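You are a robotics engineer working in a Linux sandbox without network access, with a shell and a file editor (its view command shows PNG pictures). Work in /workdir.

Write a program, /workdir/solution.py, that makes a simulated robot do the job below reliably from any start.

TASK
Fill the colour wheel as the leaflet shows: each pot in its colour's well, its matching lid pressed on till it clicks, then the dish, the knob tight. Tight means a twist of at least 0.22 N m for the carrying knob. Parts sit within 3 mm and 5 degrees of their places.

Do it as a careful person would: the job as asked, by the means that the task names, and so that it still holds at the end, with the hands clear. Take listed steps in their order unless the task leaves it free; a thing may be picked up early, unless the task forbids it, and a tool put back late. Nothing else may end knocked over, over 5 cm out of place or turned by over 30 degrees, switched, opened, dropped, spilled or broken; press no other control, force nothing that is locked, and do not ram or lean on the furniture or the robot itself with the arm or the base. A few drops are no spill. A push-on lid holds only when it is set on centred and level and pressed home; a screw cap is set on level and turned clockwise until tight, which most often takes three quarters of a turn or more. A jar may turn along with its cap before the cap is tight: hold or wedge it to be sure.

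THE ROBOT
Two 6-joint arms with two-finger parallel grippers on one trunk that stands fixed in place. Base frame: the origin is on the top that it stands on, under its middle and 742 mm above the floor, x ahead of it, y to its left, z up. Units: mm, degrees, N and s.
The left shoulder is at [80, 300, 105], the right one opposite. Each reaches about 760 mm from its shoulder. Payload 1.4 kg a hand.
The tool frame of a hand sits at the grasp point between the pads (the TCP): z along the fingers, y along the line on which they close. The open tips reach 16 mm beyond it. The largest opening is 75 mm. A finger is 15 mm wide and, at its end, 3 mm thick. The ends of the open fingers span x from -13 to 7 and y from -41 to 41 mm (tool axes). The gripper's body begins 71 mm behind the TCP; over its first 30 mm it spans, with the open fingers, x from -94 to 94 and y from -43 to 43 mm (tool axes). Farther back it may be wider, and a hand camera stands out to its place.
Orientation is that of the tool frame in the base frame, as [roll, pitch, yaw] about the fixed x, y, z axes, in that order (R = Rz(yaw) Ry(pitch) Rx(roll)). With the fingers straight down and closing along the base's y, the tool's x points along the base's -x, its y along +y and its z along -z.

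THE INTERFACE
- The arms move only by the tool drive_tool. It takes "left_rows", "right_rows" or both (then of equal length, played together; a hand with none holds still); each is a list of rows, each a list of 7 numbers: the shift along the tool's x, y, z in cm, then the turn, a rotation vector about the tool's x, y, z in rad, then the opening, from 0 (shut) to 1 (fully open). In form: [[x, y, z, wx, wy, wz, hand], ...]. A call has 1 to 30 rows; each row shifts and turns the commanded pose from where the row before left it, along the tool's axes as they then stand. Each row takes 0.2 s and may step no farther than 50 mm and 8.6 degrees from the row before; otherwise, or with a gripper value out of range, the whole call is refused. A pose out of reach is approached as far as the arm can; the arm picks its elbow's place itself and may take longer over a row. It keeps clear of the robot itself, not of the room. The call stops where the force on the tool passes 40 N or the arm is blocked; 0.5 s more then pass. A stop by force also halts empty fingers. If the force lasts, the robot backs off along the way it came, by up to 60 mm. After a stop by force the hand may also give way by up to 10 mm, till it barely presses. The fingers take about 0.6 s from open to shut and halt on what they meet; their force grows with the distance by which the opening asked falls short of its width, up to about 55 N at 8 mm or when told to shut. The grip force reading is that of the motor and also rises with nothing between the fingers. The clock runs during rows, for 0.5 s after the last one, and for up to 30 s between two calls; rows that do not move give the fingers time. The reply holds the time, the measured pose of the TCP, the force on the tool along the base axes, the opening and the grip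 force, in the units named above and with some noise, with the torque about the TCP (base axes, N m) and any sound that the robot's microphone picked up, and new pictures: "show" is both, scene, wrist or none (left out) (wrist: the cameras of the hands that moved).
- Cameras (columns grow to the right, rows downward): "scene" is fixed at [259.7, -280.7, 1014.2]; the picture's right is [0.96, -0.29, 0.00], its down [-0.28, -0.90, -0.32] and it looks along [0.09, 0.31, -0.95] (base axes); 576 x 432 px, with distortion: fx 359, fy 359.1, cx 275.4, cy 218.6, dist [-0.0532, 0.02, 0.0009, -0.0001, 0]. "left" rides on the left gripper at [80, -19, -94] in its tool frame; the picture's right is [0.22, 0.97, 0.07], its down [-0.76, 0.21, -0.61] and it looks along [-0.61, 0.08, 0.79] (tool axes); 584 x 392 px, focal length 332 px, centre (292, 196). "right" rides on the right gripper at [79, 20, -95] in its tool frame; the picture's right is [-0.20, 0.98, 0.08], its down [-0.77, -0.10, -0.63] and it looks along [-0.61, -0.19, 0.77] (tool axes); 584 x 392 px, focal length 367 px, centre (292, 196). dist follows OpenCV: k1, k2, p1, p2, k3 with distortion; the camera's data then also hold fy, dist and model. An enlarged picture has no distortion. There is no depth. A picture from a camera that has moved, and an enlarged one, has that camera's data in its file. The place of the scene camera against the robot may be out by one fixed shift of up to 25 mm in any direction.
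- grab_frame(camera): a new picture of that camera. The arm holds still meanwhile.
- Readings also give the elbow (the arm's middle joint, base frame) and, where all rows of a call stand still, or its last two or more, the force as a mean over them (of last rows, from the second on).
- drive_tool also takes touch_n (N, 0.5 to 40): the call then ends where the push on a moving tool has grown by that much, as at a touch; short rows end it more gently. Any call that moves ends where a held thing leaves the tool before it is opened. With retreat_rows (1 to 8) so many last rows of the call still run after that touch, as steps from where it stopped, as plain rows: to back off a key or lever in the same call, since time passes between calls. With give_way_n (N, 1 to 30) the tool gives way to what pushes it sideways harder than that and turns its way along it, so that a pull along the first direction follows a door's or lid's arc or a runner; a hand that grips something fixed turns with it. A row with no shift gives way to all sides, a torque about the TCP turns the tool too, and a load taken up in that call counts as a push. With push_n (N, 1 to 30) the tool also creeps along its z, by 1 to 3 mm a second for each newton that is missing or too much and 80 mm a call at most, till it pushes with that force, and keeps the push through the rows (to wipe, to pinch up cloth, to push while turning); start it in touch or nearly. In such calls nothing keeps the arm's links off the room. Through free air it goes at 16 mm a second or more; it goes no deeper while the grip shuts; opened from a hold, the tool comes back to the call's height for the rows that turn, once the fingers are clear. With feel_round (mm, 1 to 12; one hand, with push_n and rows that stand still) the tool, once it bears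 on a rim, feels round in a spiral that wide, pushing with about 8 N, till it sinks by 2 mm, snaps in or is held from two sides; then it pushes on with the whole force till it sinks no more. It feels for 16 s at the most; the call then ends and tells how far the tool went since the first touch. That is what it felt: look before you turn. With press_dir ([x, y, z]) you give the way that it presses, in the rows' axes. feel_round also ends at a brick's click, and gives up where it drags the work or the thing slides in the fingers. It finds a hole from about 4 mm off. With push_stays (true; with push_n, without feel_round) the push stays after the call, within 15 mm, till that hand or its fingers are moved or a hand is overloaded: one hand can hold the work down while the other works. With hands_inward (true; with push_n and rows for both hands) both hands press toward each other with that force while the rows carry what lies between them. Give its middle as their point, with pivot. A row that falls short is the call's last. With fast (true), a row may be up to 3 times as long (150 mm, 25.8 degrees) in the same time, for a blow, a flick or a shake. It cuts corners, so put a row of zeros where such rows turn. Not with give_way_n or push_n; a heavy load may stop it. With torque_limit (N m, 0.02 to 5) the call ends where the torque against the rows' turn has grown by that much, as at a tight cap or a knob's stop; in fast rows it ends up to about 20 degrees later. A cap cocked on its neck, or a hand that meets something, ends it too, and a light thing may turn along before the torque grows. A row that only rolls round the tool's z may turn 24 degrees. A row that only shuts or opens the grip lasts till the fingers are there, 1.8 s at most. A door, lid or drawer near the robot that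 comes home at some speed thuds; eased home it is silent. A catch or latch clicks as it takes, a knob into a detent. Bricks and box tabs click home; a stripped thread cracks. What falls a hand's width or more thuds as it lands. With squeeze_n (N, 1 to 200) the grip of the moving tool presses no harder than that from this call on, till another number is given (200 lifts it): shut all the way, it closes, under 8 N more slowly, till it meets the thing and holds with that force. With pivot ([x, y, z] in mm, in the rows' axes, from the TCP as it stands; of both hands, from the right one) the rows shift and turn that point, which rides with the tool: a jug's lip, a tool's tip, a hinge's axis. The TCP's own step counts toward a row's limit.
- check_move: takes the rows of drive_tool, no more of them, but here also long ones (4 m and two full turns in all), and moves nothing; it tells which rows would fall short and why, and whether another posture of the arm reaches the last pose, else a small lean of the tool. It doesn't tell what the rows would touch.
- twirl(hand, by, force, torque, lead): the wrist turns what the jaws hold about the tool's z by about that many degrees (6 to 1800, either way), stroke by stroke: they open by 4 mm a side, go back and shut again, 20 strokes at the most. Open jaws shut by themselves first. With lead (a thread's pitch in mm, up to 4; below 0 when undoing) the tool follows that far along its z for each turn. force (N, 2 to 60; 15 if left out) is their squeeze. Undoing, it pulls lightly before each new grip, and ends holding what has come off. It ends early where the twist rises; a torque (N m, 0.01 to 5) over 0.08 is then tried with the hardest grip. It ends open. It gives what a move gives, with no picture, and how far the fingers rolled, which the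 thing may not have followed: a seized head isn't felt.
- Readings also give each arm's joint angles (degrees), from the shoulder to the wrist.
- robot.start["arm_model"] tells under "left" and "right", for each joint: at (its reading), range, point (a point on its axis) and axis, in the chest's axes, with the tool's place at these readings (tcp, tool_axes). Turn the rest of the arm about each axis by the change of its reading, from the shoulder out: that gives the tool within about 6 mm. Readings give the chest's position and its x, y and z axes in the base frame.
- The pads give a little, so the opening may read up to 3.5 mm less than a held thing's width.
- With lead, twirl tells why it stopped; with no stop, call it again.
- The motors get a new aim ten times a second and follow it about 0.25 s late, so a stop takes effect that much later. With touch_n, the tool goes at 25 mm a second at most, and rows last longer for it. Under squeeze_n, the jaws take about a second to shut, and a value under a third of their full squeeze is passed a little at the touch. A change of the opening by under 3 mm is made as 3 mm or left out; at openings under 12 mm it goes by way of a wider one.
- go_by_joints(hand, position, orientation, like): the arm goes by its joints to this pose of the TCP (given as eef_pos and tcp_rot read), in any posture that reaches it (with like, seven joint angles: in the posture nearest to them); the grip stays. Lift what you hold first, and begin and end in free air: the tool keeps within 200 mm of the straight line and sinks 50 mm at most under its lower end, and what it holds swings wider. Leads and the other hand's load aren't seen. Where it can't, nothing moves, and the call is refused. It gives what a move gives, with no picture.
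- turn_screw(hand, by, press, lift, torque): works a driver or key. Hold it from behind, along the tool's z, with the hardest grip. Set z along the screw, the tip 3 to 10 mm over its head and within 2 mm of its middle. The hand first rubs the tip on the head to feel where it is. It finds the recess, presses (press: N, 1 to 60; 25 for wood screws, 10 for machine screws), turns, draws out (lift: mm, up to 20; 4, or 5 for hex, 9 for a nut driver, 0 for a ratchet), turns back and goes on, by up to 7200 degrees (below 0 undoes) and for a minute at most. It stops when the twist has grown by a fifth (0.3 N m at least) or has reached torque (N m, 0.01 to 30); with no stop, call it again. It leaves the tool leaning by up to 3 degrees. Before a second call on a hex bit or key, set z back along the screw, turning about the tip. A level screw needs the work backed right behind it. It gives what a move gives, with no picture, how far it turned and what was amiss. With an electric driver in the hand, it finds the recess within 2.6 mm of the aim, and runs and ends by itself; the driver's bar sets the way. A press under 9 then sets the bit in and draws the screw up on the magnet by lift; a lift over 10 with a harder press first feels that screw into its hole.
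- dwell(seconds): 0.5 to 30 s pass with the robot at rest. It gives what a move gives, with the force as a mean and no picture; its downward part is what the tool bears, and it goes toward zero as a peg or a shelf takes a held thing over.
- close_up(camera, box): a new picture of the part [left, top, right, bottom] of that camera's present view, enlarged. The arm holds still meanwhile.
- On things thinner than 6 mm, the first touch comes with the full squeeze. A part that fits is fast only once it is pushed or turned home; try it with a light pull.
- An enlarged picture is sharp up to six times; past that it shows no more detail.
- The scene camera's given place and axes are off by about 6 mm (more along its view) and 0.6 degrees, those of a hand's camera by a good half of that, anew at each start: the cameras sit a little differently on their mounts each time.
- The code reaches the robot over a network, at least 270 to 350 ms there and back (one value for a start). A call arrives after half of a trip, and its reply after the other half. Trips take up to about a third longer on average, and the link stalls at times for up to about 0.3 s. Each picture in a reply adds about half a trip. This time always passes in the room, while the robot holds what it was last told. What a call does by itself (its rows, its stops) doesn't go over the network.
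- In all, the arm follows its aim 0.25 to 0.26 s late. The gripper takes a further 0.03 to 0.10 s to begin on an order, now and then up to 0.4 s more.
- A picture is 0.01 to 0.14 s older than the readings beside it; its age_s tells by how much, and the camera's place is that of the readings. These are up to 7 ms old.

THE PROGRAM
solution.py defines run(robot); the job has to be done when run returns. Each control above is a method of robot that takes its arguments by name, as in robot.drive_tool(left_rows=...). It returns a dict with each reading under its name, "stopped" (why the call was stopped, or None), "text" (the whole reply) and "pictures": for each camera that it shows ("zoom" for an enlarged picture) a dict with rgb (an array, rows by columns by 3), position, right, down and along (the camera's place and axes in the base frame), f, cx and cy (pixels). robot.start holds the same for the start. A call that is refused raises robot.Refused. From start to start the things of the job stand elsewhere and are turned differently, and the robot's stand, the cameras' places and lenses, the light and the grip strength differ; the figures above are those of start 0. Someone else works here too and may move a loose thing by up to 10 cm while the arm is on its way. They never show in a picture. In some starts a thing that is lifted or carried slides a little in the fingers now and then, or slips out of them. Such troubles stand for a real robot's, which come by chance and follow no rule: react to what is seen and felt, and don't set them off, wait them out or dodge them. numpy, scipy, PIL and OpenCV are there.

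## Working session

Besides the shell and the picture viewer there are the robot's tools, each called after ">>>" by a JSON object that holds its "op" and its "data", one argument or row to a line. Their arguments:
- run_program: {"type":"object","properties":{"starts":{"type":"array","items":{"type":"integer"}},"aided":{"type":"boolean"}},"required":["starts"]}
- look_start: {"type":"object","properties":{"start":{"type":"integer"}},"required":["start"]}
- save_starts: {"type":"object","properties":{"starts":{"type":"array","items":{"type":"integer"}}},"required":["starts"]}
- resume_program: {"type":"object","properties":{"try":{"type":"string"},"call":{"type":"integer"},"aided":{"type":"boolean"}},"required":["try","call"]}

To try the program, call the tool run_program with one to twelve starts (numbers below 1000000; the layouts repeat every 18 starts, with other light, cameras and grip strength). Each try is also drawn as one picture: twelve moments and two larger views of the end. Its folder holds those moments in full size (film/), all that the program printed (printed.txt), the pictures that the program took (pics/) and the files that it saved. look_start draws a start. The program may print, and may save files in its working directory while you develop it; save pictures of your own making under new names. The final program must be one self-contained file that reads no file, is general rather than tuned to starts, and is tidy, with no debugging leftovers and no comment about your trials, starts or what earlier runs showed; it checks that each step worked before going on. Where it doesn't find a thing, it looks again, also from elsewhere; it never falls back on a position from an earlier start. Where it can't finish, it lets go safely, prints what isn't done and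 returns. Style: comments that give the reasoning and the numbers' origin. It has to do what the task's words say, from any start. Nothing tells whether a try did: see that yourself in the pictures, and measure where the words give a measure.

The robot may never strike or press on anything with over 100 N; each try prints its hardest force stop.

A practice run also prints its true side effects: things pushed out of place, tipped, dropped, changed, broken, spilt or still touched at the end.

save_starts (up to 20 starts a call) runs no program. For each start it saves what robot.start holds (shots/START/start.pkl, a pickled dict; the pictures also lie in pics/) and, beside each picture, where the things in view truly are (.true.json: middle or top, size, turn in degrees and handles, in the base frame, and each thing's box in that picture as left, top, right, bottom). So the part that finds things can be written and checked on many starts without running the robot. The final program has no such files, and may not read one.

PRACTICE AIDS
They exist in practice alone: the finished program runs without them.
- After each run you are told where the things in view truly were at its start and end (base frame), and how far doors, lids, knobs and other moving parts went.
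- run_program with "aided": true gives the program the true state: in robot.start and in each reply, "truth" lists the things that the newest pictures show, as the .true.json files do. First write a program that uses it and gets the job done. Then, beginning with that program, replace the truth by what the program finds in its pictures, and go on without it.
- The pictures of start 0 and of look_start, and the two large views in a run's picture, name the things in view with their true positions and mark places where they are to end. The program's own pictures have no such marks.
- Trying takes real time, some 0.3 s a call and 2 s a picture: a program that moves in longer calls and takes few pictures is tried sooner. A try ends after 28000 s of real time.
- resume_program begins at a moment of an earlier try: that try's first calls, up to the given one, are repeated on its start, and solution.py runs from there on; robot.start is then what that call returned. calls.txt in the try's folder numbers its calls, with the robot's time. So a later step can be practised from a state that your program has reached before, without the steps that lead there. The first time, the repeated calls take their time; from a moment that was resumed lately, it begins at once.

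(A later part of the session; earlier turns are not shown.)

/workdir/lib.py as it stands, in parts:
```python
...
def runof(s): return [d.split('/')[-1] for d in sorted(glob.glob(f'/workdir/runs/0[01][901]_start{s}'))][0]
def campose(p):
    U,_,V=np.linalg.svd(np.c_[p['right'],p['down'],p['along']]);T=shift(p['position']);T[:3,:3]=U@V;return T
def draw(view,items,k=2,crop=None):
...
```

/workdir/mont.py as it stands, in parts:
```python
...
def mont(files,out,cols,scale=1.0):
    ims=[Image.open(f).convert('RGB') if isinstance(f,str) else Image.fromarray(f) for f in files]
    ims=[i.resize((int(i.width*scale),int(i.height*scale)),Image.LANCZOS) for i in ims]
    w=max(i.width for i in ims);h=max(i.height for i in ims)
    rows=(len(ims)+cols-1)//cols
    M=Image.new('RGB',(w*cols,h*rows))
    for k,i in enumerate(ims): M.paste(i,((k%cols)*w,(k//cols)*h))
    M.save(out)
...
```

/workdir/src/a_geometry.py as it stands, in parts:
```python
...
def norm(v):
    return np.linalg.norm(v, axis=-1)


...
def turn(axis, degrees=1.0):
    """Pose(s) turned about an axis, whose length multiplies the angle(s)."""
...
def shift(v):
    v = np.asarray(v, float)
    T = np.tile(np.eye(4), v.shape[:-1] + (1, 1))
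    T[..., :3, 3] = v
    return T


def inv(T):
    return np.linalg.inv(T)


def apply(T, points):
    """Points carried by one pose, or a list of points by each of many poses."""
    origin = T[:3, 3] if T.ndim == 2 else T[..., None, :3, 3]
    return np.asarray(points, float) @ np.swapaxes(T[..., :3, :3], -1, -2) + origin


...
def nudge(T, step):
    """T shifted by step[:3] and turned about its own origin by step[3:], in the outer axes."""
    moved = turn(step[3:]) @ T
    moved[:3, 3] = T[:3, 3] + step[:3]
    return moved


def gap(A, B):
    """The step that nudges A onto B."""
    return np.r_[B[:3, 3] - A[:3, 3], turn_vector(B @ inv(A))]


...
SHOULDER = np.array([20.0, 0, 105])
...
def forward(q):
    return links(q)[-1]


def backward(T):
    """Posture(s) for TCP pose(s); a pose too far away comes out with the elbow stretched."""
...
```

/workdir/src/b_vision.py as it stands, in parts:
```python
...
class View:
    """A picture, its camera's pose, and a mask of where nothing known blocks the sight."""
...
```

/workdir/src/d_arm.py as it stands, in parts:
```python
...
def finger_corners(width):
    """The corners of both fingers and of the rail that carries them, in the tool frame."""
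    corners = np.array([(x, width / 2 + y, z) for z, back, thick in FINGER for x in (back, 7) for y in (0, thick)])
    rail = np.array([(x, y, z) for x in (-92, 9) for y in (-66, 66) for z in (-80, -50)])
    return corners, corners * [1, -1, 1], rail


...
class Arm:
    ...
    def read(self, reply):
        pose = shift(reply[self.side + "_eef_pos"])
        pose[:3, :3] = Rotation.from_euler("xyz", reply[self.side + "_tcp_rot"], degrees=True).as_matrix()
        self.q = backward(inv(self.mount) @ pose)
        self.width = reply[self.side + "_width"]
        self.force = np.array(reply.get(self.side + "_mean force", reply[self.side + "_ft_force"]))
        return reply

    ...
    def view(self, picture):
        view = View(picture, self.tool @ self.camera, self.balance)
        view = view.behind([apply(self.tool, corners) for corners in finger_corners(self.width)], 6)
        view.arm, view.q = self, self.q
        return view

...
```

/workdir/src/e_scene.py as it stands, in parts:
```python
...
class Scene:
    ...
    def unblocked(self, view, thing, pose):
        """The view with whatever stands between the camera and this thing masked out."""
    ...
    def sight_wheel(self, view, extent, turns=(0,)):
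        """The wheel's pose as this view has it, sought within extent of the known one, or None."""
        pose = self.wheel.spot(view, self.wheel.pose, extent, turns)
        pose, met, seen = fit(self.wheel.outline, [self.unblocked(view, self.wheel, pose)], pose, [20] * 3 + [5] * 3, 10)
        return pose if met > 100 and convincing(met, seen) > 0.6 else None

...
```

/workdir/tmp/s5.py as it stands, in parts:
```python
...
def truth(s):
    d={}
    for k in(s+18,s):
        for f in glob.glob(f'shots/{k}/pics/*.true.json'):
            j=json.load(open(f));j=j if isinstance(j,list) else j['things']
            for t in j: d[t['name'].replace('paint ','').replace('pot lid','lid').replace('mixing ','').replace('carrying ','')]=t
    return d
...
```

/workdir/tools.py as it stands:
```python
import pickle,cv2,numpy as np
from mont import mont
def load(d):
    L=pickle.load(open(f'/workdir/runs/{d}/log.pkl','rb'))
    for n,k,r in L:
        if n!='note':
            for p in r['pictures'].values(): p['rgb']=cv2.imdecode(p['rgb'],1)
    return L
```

```bash
cd /workdir && cat > tmp/s6.py <<'E'
from lib import *
from s5 import truth
# gather per-view true camera pose (wheel frame, true scale) and the read posture
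D=[]
for s in range(18):
    if s==14: continue
    S,V,F=pickle.load(open(f'tmp/c{s}.pkl','rb'));sc=truth(s)['dish']['size'][0]/150
    for a in S.arms:
        d=[]
        for v in V:
            if v.arm is not a: continue
            T,m,n=fit(S.wheel.outline,[S.unblocked(v,S.wheel,np.eye(4))],np.eye(4),[20]*3+[5]*3,10)
            if m<150 or m/n<.7: continue
            C=inv(T)@v.pose;C[:3,3]*=sc/S.wheel.scale;d.append((v.q,C))
        D.append((s,a.side,a.foot,a.bracket,np.array([x[0] for x in d]),np.array([x[1] for x in d])))
for run,s,W in(('008_start28',10,shift([491,71,4])@turn(Z,3)),('008_start35',17,shift([446,104,9])@turn(Z,13)),('006_start10',10,shift([491,71,4])@turn(Z,3))):
    L=load(run)
    class R: start=L[0][2]
    arms=[Arm(R,h) for h in('left','right')];S=Scene(arms);S.wheel.pose=np.eye(4);S.wheel.scale=truth(s)['dish']['size'][0]/150
    for a in arms:
        a.foot=inv(W)@a.mount;d=[]
        for n,k,r in L[1:]:
            if n!='note' and a.side in r['pictures']:
                a.read(r);v=a.view(r['pictures'][a.side]);T=S.sight_wheel(v,100)
                if T is not None: d.append((v.q,inv(T)@v.pose))
        if d: D.append((run,a.side,a.foot,a.bracket,np.array([x[0] for x in d]),np.array([x[1] for x in d])));print(run,a.side,len(d))
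pickle.dump(D,open('tmp/D.pkl','wb'))
E
./py tmp/s6.py
cat > tmp/s7.py <<'E'
from lib import *
D=pickle.load(open('tmp/D.pkl','rb'))
dbt=np.r_[.1,[2.5]*5,[30]*3,1.5,1.5,5,[2.5]*3,[.35]*3]
def res(x,d):
    s,h,foot,br,Q,C=d;x=x*dbt;M=nudge(foot,x[6:12])@forward(Q+x[:6]);Tt=C@inv(nudge(br,x[12:]));return np.array([gap(m,t) for m,t in zip(M,Tt)]),backward(inv(nudge(foot,x[6:12]))@Tt)-Q-x[:6]
for d in D:
    if d[:2] not in((3,'right'),(10,'left'),(10,'right'),(16,'left'),('008_start28','left')): continue
    R=least_squares(lambda x:np.r_[x*.5,(res(x,d)[0]/[1,1,1,.25,.25,.25]).ravel()],0*dbt,loss='cauchy');e,dq=res(R.x,d);print(d[:2],R.x*dbt)
    for q,a,b in zip(d[4],e,dq): print('  ',q.round().astype(int),a.round(1),b.round(1))
E
./py tmp/s7.py
```

```text
008_start28 left 40
008_start28 right 20
008_start35 left 40
008_start35 right 30
006_start10 left 14
006_start10 right 13
(3, 'right') [ -0.    -0.18   0.41  -0.68  -2.05   2.56   0.07   5.22 -10.09   0.25   0.36  -0.31  -6.78  -1.57   1.61   0.2   -0.28   0.  ]
   [45 41 41 74  0  0] [ 0.2 -1.3  1.   0.  -0.1 -0.1] [-0.1 -0.3  0.3 -0.1 -0.  -0. ]
   [ 34  45  42  72  18 -70] [-0.1  0.1 -0.3 -0.   0.   0.4] [-0.   0.3 -0.6  0.4  0.2  0.4]
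   [ 52  47  36  74 -17 -40] [-0.2  0.1 -0.   0.   0.  -0.1] [ 0.   0.  -0.   0.  -0.  -0.1]
   [36 48 36 74 17 40] [0.2 0.4 0.3 0.  0.1 0.1] [ 0.   0.3 -0.7  0.4  0.1  0.1]
   [ 54  44  44  71 -18  69] [ 0.1 -0.3 -1.3 -0.1  0.1 -0.1] [-0.   0.1  0.2 -0.1 -0.  -0.1]
   [50 20 74 83 -1  0] [-0.1  0.2  0.   0.  -0.3  0.3] [ 0.2 -0.2  0.3 -0.3 -0.2  0.2]
(10, 'left') [  0.     0.04   0.61  -4.3    0.44   0.19 -12.06  -5.67  15.17  -0.08   0.6    1.11   6.79   0.34   0.12  -0.02   0.01  -0.04]
   [-27  32  55  81   1   2] [ 0.1  1.4  1.1 -0.1 -0.1 -0. ] [ 0.2 -0.2  0.1  0.  -0.1 -0.2]
   [-16  43  43  84 -16  71] [ 0.3 -0.2 -1.1  0.   0.  -0.4] [ 0.   0.3 -0.3  0.1 -0.1 -0.4]
   [-36  26  75  63  17  45] [ 0.1  0.  -0.4 -0.   0.1 -0. ] [ 0.   0.1 -0.  -0.  -0.1 -0.1]
   [-16  20  83  59 -16 -40] [ 0.2  0.   0.   0.   0.1 -0.2] [ 0.   0.2 -0.3  0.3 -0.1 -0.2]
   [-34  38  52  83  15 -69] [-0.2 -0.1  0.4 -0.1 -0.   0.2] [-0.   0.1 -0.2  0.1 -0.   0.2]
   [-31  -1 102  80   1   4] [-1.5 -0.3 -0.   0.1 -0.4  0.1] [-0.4 -0.5  0.5 -0.3  0.3  0.5]
(10, 'right') [  0.    -1.42  -7.57  13.46  -1.44   0.86  22.35   0.32 -28.56  -0.36  -0.23   1.39  -1.27   0.93   0.87  -0.07   0.23  -0.06]
   [43 53 23 82  0 -1] [-1.2  3.3  0.3 -0.1  0.4  0. ] [ 0.3  0.8 -1.3  0.9  0.1 -0.3]
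   [ 32  47  42  67  19 -70] [ 0.5 -6.3 -0.3 -0.  -0.1  0.1] [-0.7 -1.4  2.7 -1.1  0.2  0.8]
   [ 50  49  38  69 -17 -41] [-0.1 -0.3 -0.1 -0.1 -0.  -0.3] [ 0.  -0.   0.   0.1 -0.2 -0.3]
   [35 53 28 76 16 38] [-0.2  0.   0.1  0.   0.1  0.2] [-0.   0.4 -0.9  0.5  0.2  0.2]
   [ 52  48  42  70 -18  69] [ 0.7  0.1  0.   0.3 -0.1 -0.2] [-0.1 -0.   0.  -0.2  0.1 -0.2]
(16, 'left') [ 0.   -0.88  0.93 -0.52  0.17 -2.19  0.8  -6.46 -8.67 -0.02  0.17  0.53  7.03  0.39 -4.18  0.21 -0.01  0.  ]
   [-33  33  54  81   0   0] [ 0.6  0.9  0.7 -0.  -0.1  0.1] [ 0.1 -0.1  0.  -0.   0.  -0.1]
   [-23  36  55  80 -16  69] [-0.   0.   0.1  0.  -0.1 -0.2] [-0.   0.  -0.1  0.   0.  -0.2]
   [-42  23  79  61  17  43] [-0.2 -0.5 -0.3  0.1  0.1  0. ] [-0.1  0.2 -0.2  0.1  0.   0.1]
   [-23  22  79  61 -16 -41] [-0.1 -0.1 -0.2  0.   0.1 -0.1] [-0.   0.1 -0.1  0.1 -0.1 -0.1]
   [-42  36  56  78  16 -69] [-0.1 -0.  -0.  -0.  -0.   0.2] [-0.   0.  -0.1  0.   0.   0.2]
('008_start28', 'left') [ -0.     0.56   0.32  -4.09   0.43  -0.02 -16.86   2.65   4.74   0.27  -0.34  -0.09   2.97  -0.05 -10.33  -0.1   -0.24  -0.02]
   [-16   0 105  51 -36 -44] [-0.1  1.1 -0.1 -0.  -0.2  0.3] [ 0.1 -0.3  0.4 -0.4  0.2  0.2]
   [-19   3 109  27  -1 -52] [ 0.5  0.8  0.1 -0.2  0.2  0. ] [ 0.3  0.1 -0.2  0.2 -0.3 -0. ]
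   [ -31   10  104   27    2 -107] [1.5 0.1 0.2 0.1 0.1 0.2] [ 0.1  0.3 -0.5  0.3  0.1  0.1]
   [-26   7  96  50   2 -84] [-0.4 -1.2 -0.3 -0.1  0.1 -0.2] [-0.1 -0.   0.  -0.1 -0.2 -0. ]
   [-23  13  91  46   1 -26] [-0.8  0.2  0.2 -0.  -0.  -0.1] [-0.  -0.2  0.2 -0.1 -0.  -0.1]
   [-21  14  84  57 -15 -29] [-0.8 -0.5  0.6  0.  -0.1 -0. ] [-0.1 -0.2  0.1 -0.   0.1  0.1]
   [-18  17  82  72 -27 -41] [-0.7 -0.3  0.4  0.  -0.2 -0.1] [-0.1 -0.2  0.2 -0.1  0.1  0. ]
   [-18  15  86  66 -39 -32] [-0.7 -0.7 -0.2  0.  -0.1 -0.2] [-0.2 -0.1  0.2 -0.1  0.1 -0. ]
   [-12  15  86  51 -17 -61] [-0.5 -0.7  0.4 -0.2  0.1 -0.1] [-0.  -0.  -0.1  0.1 -0.2  0.1]
   [-22  22  76  78 -18 -63] [ 0.9  1.3  0.5 -0.  -0.3  0.3] [ 0.2 -0.2  0.2 -0.2  0.1  0.1]
   [-25  22  68  82 -25 -47] [ 0.5  1.  -0.2  0.1 -0.2  0.2] [ 0.1 -0.2  0.3 -0.3  0.2  0. ]
   [ -21   25   68   67  -13 -100] [-0.6 -1.4  1.1 -0.  -0.1 -0. ] [-0.2 -0.  -0.2  0.1  0.   0.1]
   [-21  26  73  72   1 -93] [ 0.6  1.   0.7 -0.2 -0.1  0.1] [ 0.2 -0.1 -0.1 -0.  -0.2 -0.1]
   [-33  19  82  70   8 -94] [-0.1 -0.1 -0.2 -0.1  0.   0.2] [-0.   0.1 -0.1  0.  -0.   0.3]
   [-40  17  94  48  43 -20] [1.2 1.3 0.1 0.  0.2 0.1] [ 0.3  0.1 -0.2  0.1 -0.2 -0.2]
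   [-37  22  77  56   0  46] [-1.  -1.1  0.2  0.1 -0.1 -0.2] [-0.3  0.  -0.1  0.   0.2 -0. ]
   [-36  24  76  54   1  76] [-1.2 -1.3  0.2  0.1  0.  -0.3] [-0.2  0.1 -0.2  0.2  0.  -0.1]
   [-44  25  76  54  18  88] [ 0.2 -0.4 -0.   0.  -0.  -0.1] [-0.   0.1 -0.1 -0.  -0.  -0.1]
   [-42  27  67  63  19  48] [-1.4 -1.4  0.2 -0.1  0.1 -0.2] [-0.2 -0.  -0.   0.1 -0.1  0.1]
   [-48  34  57  84  27 100] [-0.   0.2  0.1 -0.1  0.1 -0. ] [ 0.1 -0.1  0.1 -0.1 -0.1 -0.1]
   [-43  38  51  69  25  98] [-1.2 -1.8 -0.4  0.1  0.1 -0.2] [-0.2  0.4 -0.6  0.4  0.   0. ]
   [-52  37  56  81  34  14] [ 0.5  0.5  0.4 -0.1  0.1  0.3] [ 0.1  0.1 -0.4  0.3 -0.1  0.2]
   [-53  31  72  75  37 -62] [ 1.1  0.1 -0.3  0.1 -0.1  0.3] [ 0.1  0.4 -0.4  0.2  0.1  0.2]
   [-29  34  55  79   1 -11] [-0.9 -0.5  0.5  0.  -0.1 -0.2] [-0.1 -0.2  0.2 -0.1  0.1 -0. ]
   [-24  35  51  80   2  -4] [-0.8 -0.1  0.5 -0.2  0.  -0.1] [ 0.  -0.3  0.3 -0.1 -0.3 -0.1]
   [-21  32  54  84  -5   7] [-0.6 -0.2 -0.2 -0.1 -0.1 -0.2] [-0.1 -0.3  0.5 -0.3 -0.  -0.1]
   [-21  42  49  80 -10  77] [ 0.4  1.4  0.1  0.  -0.1  0.2] [ 0.1 -0.3  0.5 -0.3  0.1  0. ]
   [-27  41  43  81 -18  66] [ 0.3  0.6 -0.8  0.1 -0.   0.3] [ 0.  -0.3  0.6 -0.3  0.2  0.2]
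   [-21  46  41  77 -27  39] [ 0.5 -2.2 -1.   0.1  0.1 -0.1] [-0.2  0.8 -1.3  0.6  0.   0.1]
   [-11  51  32  78 -35  61] [ 4.  -4.1 -3.5 -0.   0.5 -0.4] [-0.3  5.  -8.7  4.2 -0.2 -0.1]
   [-10  51  36  85 -33  73] [ 2.8 -4.4 -3.9  0.   0.3 -0.5] [-0.4  2.7 -4.1  1.8 -0.1 -0.1]
   [-10  37  64  57 -46  62] [ 1.4  0.6 -0.5 -0.   0.1  0.3] [ 0.1  0.1  0.  -0.3  0.1  0.3]
   [-10  26  83  46 -39  90] [-0.3 -1.6 -0.4 -0.  -0.2 -0. ] [-0.2 -0.1  0.3 -0.5  0.1  0.2]
   [-14  21  85  46 -28 109] [ 0.6  0.1 -0.2 -0.  -0.1  0.1] [ 0.  -0.   0.1 -0.2  0.1  0.1]
   [-16  19  81  48 -19  97] [ 0.7  0.8 -0.1 -0.1 -0.   0.3] [ 0.1 -0.1  0.2 -0.2  0.1  0.2]
   [-21  15  87  45 -19  55] [ 0.4  0.9 -0.   0.1  0.1  0.3] [ 0.1  0.  -0.1  0.1  0.1  0.1]
   [-25  19  79  68   1  53] [-0.5  0.5  0.8 -0.2 -0.   0.1] [ 0.1 -0.3  0.3 -0.1 -0.2  0.1]
   [-34  17  86  59   4  93] [ 0.   0.3 -0.3 -0.  -0.   0.1] [ 0.  -0.1  0.1 -0.1  0.   0. ]
   [-30   5  99  38 -11  17] [-0.3  0.4 -0.4  0.1  0.   0.1] [-0.  -0.   0.1  0.1  0.2  0.1]
   [ -13   45   43   79  -17 -102] [ 1.5 -1.8 -1.1  0.1  0.1 -0. ] [-0.2  0.9 -1.4  0.6  0.1  0.1]
```

```bash
cd /workdir && cat > tmp/s7.py <<'E'
from lib import *
D=pickle.load(open('tmp/D.pkl','rb'))
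dbt=np.r_[.1,[2.5]*5,[30]*3,1.5,1.5,5,[2.5]*3,[.35]*3]
def gaps(M,T): return np.c_[T[:,:3,3]-M[:,:3,3],Rotation.from_matrix(T[:,:3,:3]@M[:,:3,:3].transpose(0,2,1)).as_rotvec(degrees=True)]
def jac(Q): T=forward(Q);return np.stack([gaps(T,forward(Q+d*.01))*100*[.0573,.0573,.0573,1,1,1] for d in np.eye(6)],-1)
def res(x,d,mode,J):
    s,h,foot,br,Q,C=d;y=x[18:];x=x[:18]*dbt;Tt=C@inv(nudge(br,x[12:]));F=nudge(foot,x[6:12])
    if mode=='plain': M=forward(Q+x[:6])
    if mode=='pre': M=forward(backward(shift(y[:3]*15)@forward(Q))+x[:6])
    if mode=='damp':
        Jw=J*np.array([1,1,1,.3,.3,.3])[:,None];dq=np.linalg.solve(Jw.transpose(0,2,1)@Jw+(.02*np.exp(y[3]))**2*np.eye(6),(Jw.transpose(0,2,1)@np.r_[y[:3]*.015,0,0,0])[...,None])[...,0];M=forward(Q+x[:6]+np.degrees(dq))
    if mode=='gain': M=forward(Q+x[:6]+y[:6]*.02*(Q-Q.mean(0)))
    if mode=='tool': M=forward(Q+x[:6])@shift(y[:3]*10)@turn(y[3:6]*3)
    return gaps(F@M,Tt)
for d in D[-6:]:
  J=jac(d[4])
  for mode in('plain','pre','damp','gain','tool'):
    R=least_squares(lambda x:np.r_[x*.5,(res(x,d,mode,J)/[1,1,1,.25,.25,.25]).ravel()],np.zeros(24)+.01,loss='soft_l1');e=res(R.x,d,mode,J);print(d[0][4:],d[1],mode,round(R.cost),e.std(0).round(1),(R.x[:18]*dbt).round(1)[1:15],R.x[18:].round(1))
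    if mode=='plain':
      for q,a in zip(d[4],e):
        if norm(a[:3])>3: print('     ',q.round().astype(int),apply(turn(Z,-q[0]),d[2][:3,:3].T@a[:3]).round(1),a[3:].round(1))
E
./py tmp/s7.py
```

```text
start28 left plain 64 [1.1 1.2 0.9 0.1 0.1 0.2] [  0.6   0.6  -4.4   0.5   0.  -17.1   3.    6.7   0.2  -0.3  -0.2   3.1  -0.1  -9.9] [0. 0. 0. 0. 0. 0.]
      [-11  51  32  78 -35  61] [ 4.5 -2.6 -3.4] [-0.1  0.5 -0.4]
      [-10  51  36  85 -33  73] [ 3.3 -3.3 -3.7] [-0.   0.2 -0.5]
start28 left pre 64 [1.  1.2 0.9 0.1 0.1 0.2] [  0.6   0.5  -4.4   0.5   0.  -23.4   6.4   4.7   0.3  -0.3  -0.2   3.1  -0.1 -10. ] [ 0.4 -0.2  0.1  0.   0.   0. ]
start28 left damp 61 [0.9 1.2 0.9 0.1 0.1 0.2] [  0.7   0.   -4.    0.5   0.  -22.1   2.8  34.9   0.2  -0.4  -0.1   3.1  -0.  -10.2] [ 0.4 -0.  -2.1  0.2  0.   0. ]
start28 left gain 53 [0.9 1.2 0.6 0.1 0.1 0.2] [  0.8   0.2  -3.3   0.5   0.  -12.7   0.4   0.8  -0.3  -1.1  -0.2   3.1   0.1  -9. ] [ 0.   0.8  0.3 -0.2 -0.5 -0. ]
start28 left tool 63 [1.1 1.2 0.9 0.1 0.1 0.2] [  0.6   0.6  -4.4   0.5   0.  -17.1   3.    6.6   0.2  -0.3  -0.2  -1.6  -0.6  -0.5] [ 0.4  0.1 -1.  -0.  -0.1 -0. ]
start28 right plain 104 [4.2 2.2 1.8 0.2 0.4 0.3] [ 2.1 -1.6  3.9 -1.2  0.8 12.5 -6.6 -0.4 -0.3 -0.7  0.8  3.5 -4.  -3.7] [0. 0. 0. 0. 0. 0.]
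      [ 36  36  58  70  14 -31] [1.9 0.7 3. ] [ 0.4 -0.7  0.1]
      [ 41  49  42  56  10 -73] [ 1.9 -3.   1. ] [-0.1 -0.  -0.2]
      [ 53  46  39  68 -11 -58] [ 2.  -2.7 -0.4] [-0.1  0.3 -0.1]
      [ 50  55  25  61 -20 -96] [-1.5  5.4 -3.8] [-0.4  0.9  0.5]
      [ 38  56  21  71  12 -51] [-5.5  9.9 -2.6] [-0.1  0.6  0.3]
      [ 27  57  27  82  35 -59] [-6.8  7.6 -2.5] [0.2 0.7 0.5]
      [ 25  63  17  76  39 -55] [-9.3  9.2 -4.3] [0.1 0.6 0.3]
start28 right pre 78 [1.2 3.8 0.9 0.2 0.4 0.3] [ 1.1 -0.2  3.8 -0.9  0.7 -0.6 -3.5 -4.2 -0.5 -1.2  0.7  3.4 -4.2 -3. ] [ 1.2 -0.1  0.1  0.   0.   0. ]
start28 right damp 88 [2.2 3.2 1.2 0.2 0.4 0.3] [ 0.9 -0.1  3.5 -1.   0.7  5.9 -2.5 -4.9 -0.6 -0.9  0.8  3.4 -4.1 -3.1] [ 0.7 -0.2  0.3 -1.1  0.   0. ]
start28 right gain 90 [4.5 1.7 1.2 0.2 0.3 0.3] [ 1.1 -0.9  4.9 -1.5  0.7 19.4 -2.  -9.7  0.3 -1.1  1.   3.4 -4.1 -4.2] [-0.7  1.  -0.  -0.4 -0.3 -0.1]
start28 right tool 102 [4.2 2.2 1.7 0.2 0.4 0.3] [ 2.1 -1.6  3.9 -1.3  0.4 12.5 -6.2 -1.1 -0.3 -0.7  0.8 -1.7  1.1  1.7] [ 0.6 -0.6 -0.6  0.1  0.1 -0.1]
start35 left plain 43 [0.8 0.8 0.5 0.1 0.1 0.2] [ 0.5  0.3  2.3 -0.5  1.9 10.3 -1.  -2.6  0.1 -0.8  0.3  4.6  0.5 -0.9] [0. 0. 0. 0. 0. 0.]
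start35 left pre 43 [0.8 0.8 0.5 0.1 0.1 0.2] [ 0.5  0.4  2.3 -0.5  1.9 12.7  0.6  3.1  0.1 -0.8  0.3  4.6  0.5 -0.9] [-0.1 -0.1 -0.4  0.   0.   0. ]
start35 left damp 42 [0.7 0.8 0.5 0.1 0.1 0.2] [ 0.6  0.3  2.3 -0.6  1.9 13.8 17.6 17.6  0.  -0.7  0.4  4.6  0.5 -1.3] [ 0.1 -1.3 -1.4 -0.6  0.   0. ]
start35 left gain 38 [0.7 0.8 0.5 0.1 0.1 0.2] [ 1.   0.   2.8 -0.5  1.9 12.  -2.8 -4.6 -0.4 -1.3  0.3  4.6  0.6 -0. ] [-0.1  0.3  0.1 -0.3 -0.5 -0. ]
start35 left tool 43 [0.8 0.8 0.5 0.1 0.1 0.2] [ 0.5  0.3  2.3 -0.5  0.8 10.3 -1.  -2.7  0.1 -0.8  0.3  0.3 -0.4  0.7] [ 0.4  0.1 -0.2 -0.1  0.  -0.4]
start35 right plain 30 [0.7 0.9 0.6 0.1 0.1 0.1] [ 0.9  0.9 -0.3 -1.2  1.   3.7 -2.9  1.2 -0.8 -1.1  0.5 -3.9  2.  -1.2] [0. 0. 0. 0. 0. 0.]
start35 right pre 30 [0.7 0.9 0.6 0.1 0.1 0.1] [  1.    0.8  -0.3  -1.2   1.   -3.3 -13.2  -3.1  -0.7  -1.1   0.5  -3.9   2.   -0.9] [0.3 0.7 0.3 0.  0.  0. ]
start35 right damp 30 [0.7 0.9 0.6 0.1 0.1 0.1] [ 1.   0.9 -0.4 -1.2  1.   7.6  0.1 -6.3 -0.8 -1.   0.5 -3.9  2.  -1.1] [-0.2 -0.3  0.6  1.   0.   0. ]
start35 right gain 27 [0.6 0.9 0.6 0.1 0.1 0.1] [ 0.8  0.6  0.4 -1.2  1.   5.3 -1.7 -1.9 -0.6 -1.3  0.5 -4.   2.  -0.2] [ 0.2  0.4  0.1 -0.2 -0.2 -0.1]
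start35 right tool 30 [0.7 0.9 0.6 0.1 0.1 0.1] [ 0.9  0.9 -0.3 -1.2  0.4  3.7 -2.9  1.1 -0.8 -1.1  0.5 -1.3  0.4  0.4] [-0.3  0.1 -0.2  0.1 -0.  -0.2]
start10 left plain 10 [0.5 0.6 0.4 0.1 0.1 0.1] [  1.    0.6  -4.6   0.5  -0.  -19.4   1.6   7.6  -0.1  -0.6   0.1   6.9   0.2  -2.5] [0. 0. 0. 0. 0. 0.]
start10 left pre 10 [0.5 0.6 0.3 0.1 0.1 0.1] [ 0.9  0.8 -4.6  0.5 -0.  -5.2 -3.3 -2.8 -0.1 -0.7  0.1  6.8  0.2 -2.3] [-0.9  0.3  0.7  0.   0.   0. ]
start10 left damp 8 [0.4 0.6 0.2 0.1 0.1 0.1] [  1.    0.3  -4.4   0.5  -0.  -17.    0.6   7.8  -0.3  -0.9   0.1   6.6   0.3  -1.4] [-0.4  0.1 -0.4  2.3  0.   0. ]
start10 left gain 8 [0.4 0.6 0.2 0.1 0.  0.1] [  1.6  -0.1  -3.8   0.4  -0.1 -18.7   0.9   5.5  -0.4  -1.2   0.2   6.8   0.3  -1.1] [-0.1  0.2  0.3 -0.1 -0.5 -0.1]
start10 left tool 9 [0.5 0.6 0.4 0.1 0.1 0.1] [  0.9   0.6  -4.5   0.5   0.  -19.2   1.6   7.2  -0.1  -0.6   0.1   0.2  -0.1  -0.2] [ 0.7  0.  -0.2  0.   0.  -0. ]
start10 right plain 12 [0.6 0.8 0.9 0.1 0.1 0.1] [ 1.1  0.3  2.9 -0.9  1.1 12.7 -3.8  2.2 -0.4 -0.8  0.3  0.4 -0.2 -2.5] [0. 0. 0. 0. 0. 0.]
start10 right pre 12 [0.6 0.8 0.9 0.1 0.1 0.1] [ 1.2  0.2  2.9 -0.9  1.1  9.6 -7.  -0.5 -0.4 -0.8  0.3  0.4 -0.3 -1.9] [0.2 0.2 0.2 0.  0.  0. ]
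start10 right damp 8 [0.4 0.5 0.7 0.1 0.1 0.1] [ 1.1 -0.5  3.1 -0.9  1.2 15.  -2.2  1.1 -0.1 -1.2  0.1  0.1 -0.2 -0.4] [-1.1 -0.6 -0.9  3.2  0.   0. ]
start10 right gain 9 [0.6 0.6 0.6 0.1 0.1 0.1] [ 1.6 -0.4  3.7 -0.9  1.2 13.5 -2.   0.2  0.  -1.2  0.2  0.3 -0.2 -0.7] [ 0.2  0.4  0.4 -0.1 -0.4 -0.1]
start10 right tool 12 [0.6 0.8 0.9 0.1 0.1 0.1] [ 1.1  0.3  2.9 -0.9  0.5 12.8 -3.6  2.  -0.4 -0.8  0.3 -0.4 -0.1 -0.2] [ 0.1 -0.1 -0.2  0.1  0.1 -0.2]
```

```bash
cd /workdir && cat > tmp/s8.py <<'E'
from lib import *
D=pickle.load(open('tmp/D.pkl','rb'))
dbt=np.r_[.1,[2.5]*5,[30]*3,1.5,1.5,5,[2.5]*3,[.35]*3]
def gaps(M,T): return np.c_[T[:,:3,3]-M[:,:3,3],Rotation.from_matrix(T[:,:3,:3]@M[:,:3,:3].transpose(0,2,1)).as_rotvec(degrees=True)]
def res(x,d):
    s,h,foot,br,Q,C=d;x=x[:18]*dbt;return gaps(inv(foot)@nudge(foot,x[6:12])@forward(Q+x[:6]),inv(foot)@C@inv(nudge(br,x[12:])))
for d in D[-6:]:
    m=d[4][:,2]>41
    R=least_squares(lambda x:np.r_[x*.5,(res(x,d)[m]/[1,1,1,.25,.25,.25]).ravel()],np.zeros(18),loss='soft_l1');e=res(R.x,d);print(d[0][4:],d[1],(R.x*dbt).round(1)[1:15]);x=R.x.copy();x[:12]=0;raw=res(x,d)
    for i in np.argsort(d[4][:,2])[:(11 if '28' in d[0] else 4)]:
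        q=d[4][i];T=forward(q)[:3,3];print('  ',q.round().astype(int),T.round(),round(norm(T-SHOULDER)),e[i].round(1),'raw',raw[i,:3].round(1))
E
./py tmp/s8.py
```

```text
start28 left [  0.5   0.1  -3.9   0.4  -0.  -16.7   2.3   3.5   0.3  -0.4  -0.    3.1   0.  -10.5]
   [-11  51  32  78 -35  61] [ 470. -221.  174.] 506 [ 4.6 -4.  -3.7 -0.1  0.5 -0.5] raw [-0.4 -5.6 -1.3]
   [-10  51  36  85 -33  73] [ 454. -203.  156.] 482 [ 3.3 -4.2 -4.2  0.   0.3 -0.6] raw [-1.5 -5.4 -3.2]
   [-21  46  41  77 -27  39] [ 409. -263.  152.] 472 [ 0.9 -2.3 -1.1  0.1  0.1 -0.2] raw [-3.1 -6.3  0.1]
   [ -13   45   43   79  -17 -102] [ 500. -121.  127.] 495 [ 1.7 -1.8 -1.3  0.1  0.1 -0.1] raw [-0.4 -3.8  4.2]
   [-27  41  43  81 -18  66] [ 377. -294.  171.] 467 [ 0.5  0.5 -0.9  0.2  0.   0.3] raw [-3.7 -5.3  1. ]
   [-21  42  49  80 -10  77] [ 413. -237.  131.] 460 [ 0.5  1.5 -0.1  0.  -0.1  0.2] raw [-2.6 -2.7  1.9]
   [-24  35  51  80   2  -4] [ 393. -165.  156.] 411 [-0.5 -0.3  0.4 -0.2  0.  -0.2] raw [-2.8 -5.7  2.7]
   [-43  38  51  69  25  98] [ 401. -336.  157.] 511 [-1.  -1.9 -0.3  0.1  0.1 -0.2] raw [ -7.4 -11.    5.6]
   [-21  32  54  84  -5   7] [ 365. -161.  160.] 385 [-0.3 -0.3 -0.3 -0.  -0.1 -0.2] raw [-2.3 -4.8  0.6]
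   [-29  34  55  79   1 -11] [ 372. -190.  142.] 402 [-0.6 -0.7  0.4  0.1 -0.1 -0.2] raw [-3.5 -7.1  1.8]
   [-52  37  56  81  34  14] [ 317. -265.  137.] 399 [ 0.5  0.4  0.4 -0.1  0.1  0.2] raw [ -7.4 -10.1  -0.4]
start28 right [ 0.  -0.1  3.8 -0.9  0.8 15.1 -4.6 -1.7 -0.9 -0.3  0.5  3.3 -4.3 -2.3]
   [ 25  63  17  76  39 -55] [434. 344. 152.] 540 [-14.4   3.2  -7.7   0.1   0.8   0.4] raw [-12.4  -1.2 -17. ]
   [ 38  56  21  71  12 -51] [399. 401. 161.] 554 [-12.9   4.1  -5.1  -0.1   0.7   0.4] raw [-11.   -4.8 -17.3]
   [ 50  55  25  61 -20 -96] [410. 472. 169.] 615 [-8.7  3.1 -5.9 -0.5  0.8  0.6] raw [ -4.9  -6.8 -21.8]
   [ 27  57  27  82  35 -59] [391. 340. 150.] 505 [-11.    2.7  -5.3   0.2   0.9   0.7] raw [ -9.7  -3.2 -13. ]
   [ 53  46  39  68 -11 -58] [320. 433. 140.] 528 [ 0.4  1.1 -1.9 -0.2  0.1 -0. ] raw [  4.2 -12.2 -13.3]
   [ 41  49  42  56  10 -73] [392. 432. 137.] 570 [ 1.2 -0.6 -0.8 -0.1  0.  -0.1] raw [  3.8  -9.8 -14.6]
   [ 34  47  42  57  11 -91] [439. 392. 160.] 576 [-1.2  0.6 -1.5 -0.2  0.1  0.2] raw [  0.8  -6.3 -15.3]
   [ 37  42  44  76  12 -88] [357. 365. 159.] 500 [-0.8  0.9 -0.2 -0.1 -0.1  0.1] raw [  0.2  -8.3 -10.2]
   [ 39  40  46  84  -6 -49] [330. 294. 143.] 429 [ 0.2 -0.4  0.8  0.2 -0.  -0.2] raw [  1.5 -12.   -3.6]
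   [36 37 48 75  4  3] [368. 278. 158.] 448 [-0.9  0.2  0.6  0.1  0.  -0. ] raw [ 0.3 -9.9 -5.2]
   [ 36  36  58  70  14 -31] [323. 317. 126.] 439 [ 0.5  2.   2.1  0.4 -0.5  0.3] raw [ 1.9 -8.7 -4.2]
start35 left [ 0.5  0.5  2.2 -0.6  1.9 10.6 -1.2 -2.5  0.1 -0.8  0.4  4.6  0.5 -1.1]
   [-10  50  37  84 -31  74] [ 456. -201.  154.] 483 [-1.3 -0.9 -2.7  0.2  0.1 -0.1] raw [ 1.6  1.9 -5.3]
   [-27  40  43  81 -18  65] [ 374. -296.  178.] 467 [ 0.3  0.6 -0.3  0.1 -0.1  0. ] raw [ 2.6  5.1 -5.5]
   [ -19   32   54   77  -18 -107] [ 451. -169.  177.] 468 [-0.3 -1.3  0.2  0.2  0.1 -0. ] raw [-1.8  4.2 -7.1]
   [-48  35  56  85  27 100] [ 320. -305.  139.] 429 [ 0.6 -0.  -0.8 -0.   0.1 -0. ] raw [ 4.2  8.4 -7.3]
start35 right [ 0.9  0.9 -0.4 -1.2  1.   3.5 -3.2  1.6 -0.8 -1.   0.6 -3.9  2.  -1. ]
   [ 27  51  36  71  36 -56] [399. 351. 163.] 520 [ 0.5  0.   0.1  0.1  0.  -0.2] raw [-0.1  0.9 -8. ]
   [ 36  47  43  74  28 -60] [338. 379. 148.] 496 [-0.3  1.2  0.4  0.1 -0.1  0. ] raw [-1.3  0.8 -8.5]
   [ 38  38  44  72  15 -75] [349. 376. 199.] 508 [-0.9  0.7 -0.5  0.1 -0.1  0.2] raw [-1.6  1.5 -9. ]
   [41 44 44 81 17  2] [308. 328. 128.] 437 [-0.4  0.8  0.5  0.  -0.2  0.1] raw [ 0.2 -0.8 -6.1]
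start10 left [  1.    0.6  -4.5   0.5  -0.  -19.5   1.6   7.6  -0.1  -0.6   0.1   6.9   0.2  -2.5]
   [-41  24  61  83   4 105] [ 303. -301.  191.] 422 [-1.4 -1.   0.4  0.1 -0.1 -0.2] raw [ -7.4 -10.4   6.1]
   [-44  18  66  78  34 -46] [ 346. -171.  249.] 396 [-0.3 -0.4  0.2 -0.1  0.   0.1] raw [-9.8 -9.4  6.3]
   [-13  17  70  58 -32  72] [ 399. -219.  260.] 464 [ 0.5  1.   0.7  0.  -0.1  0.1] raw [-6.2  0.3  8.9]
   [-35  13  80  64  -6  46] [ 293. -266.  182.] 389 [ 0.3  0.9  0.1  0.1 -0.  -0. ] raw [-5.5 -6.6  6.5]
start10 right [ 0.7  0.3  3.1 -0.9  1.1 13.7 -3.6  0.7 -0.5 -0.7  0.3  0.  -0.2 -2.6]
   [ 62  44  30  85 -20 -35] [248. 406. 185.] 473 [-1.2  1.6 -0.4 -0.1 -0.1  0.1] raw [  4.8 -11.6  -9. ]
   [ 39  40  36  79   7 -27] [344. 332. 196.] 473 [-1.3  0.3 -0.1 -0.1 -0.   0.2] raw [ 0.7 -9.3 -9.1]
   [31 39 39 79  5 27] [403. 240. 180.] 458 [ 0.3 -1.2 -0.4  0.2  0.2 -0.1] raw [ 1.6 -9.6 -6.4]
   [ 61  34  43  79 -13 -22] [242. 385. 202.] 455 [-1.2  1.4  0.8 -0.  -0.1  0.1] raw [  4.6 -11.3  -8.1]
```

```bash
cd /workdir
cat > tmp/s9.py <<'E'
from lib import *
outs=[]
for s in (0,4,7,12):
    S,V,F=pickle.load(open(f'tmp/c{s}.pkl','rb'));L=load(runof(s))
    for a in S.arms:
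        r=[r for n,k,r in L if n=='close_up' and k['camera']==a.side][0];a.read(r);p=r['pictures']['zoom'];C=a.camera@inv(a.bracket)@inv(a.mount@forward(a.q))@campose(p);v=View(p,C,1);v.rgb=255*(v.rgb/255)**.55
        c=finger_corners(a.width)
        for k in(1,0): outs.append(draw(v,[c[k]],3,(np.array([0,(1-2*k)*40,9]),150)))
mont(outs,'tmp/a.png',6)
E
./py tmp/s9.py
```

```text
Traceback (most recent call last):
  File "/workdir/tmp/s9.py", line 6, in <module>
    r=[r for n,k,r in L if n=='close_up' and k['camera']==a.side][0];a.read(r);p=r['pictures']['zoom'];C=a.camera@inv(a.bracket)@inv(a.mount@forward(a.q))@campose(p);v=View(p,C,1);v.rgb=255*(v.rgb/255)**.55
                                                                     ~~~~~~^^^
  File "/workdir/src/d_arm.py", line 56, in read
    pose = shift(reply[self.side + "_eef_pos"])
                 ~~~~~^^^^^^^^^^^^^^^^^^^^^^^^
KeyError: 'left_eef_pos'
```

View /workdir/tmp/a.png

```text
The path /workdir/tmp/a.png does not exist. Please provide a valid path.
```

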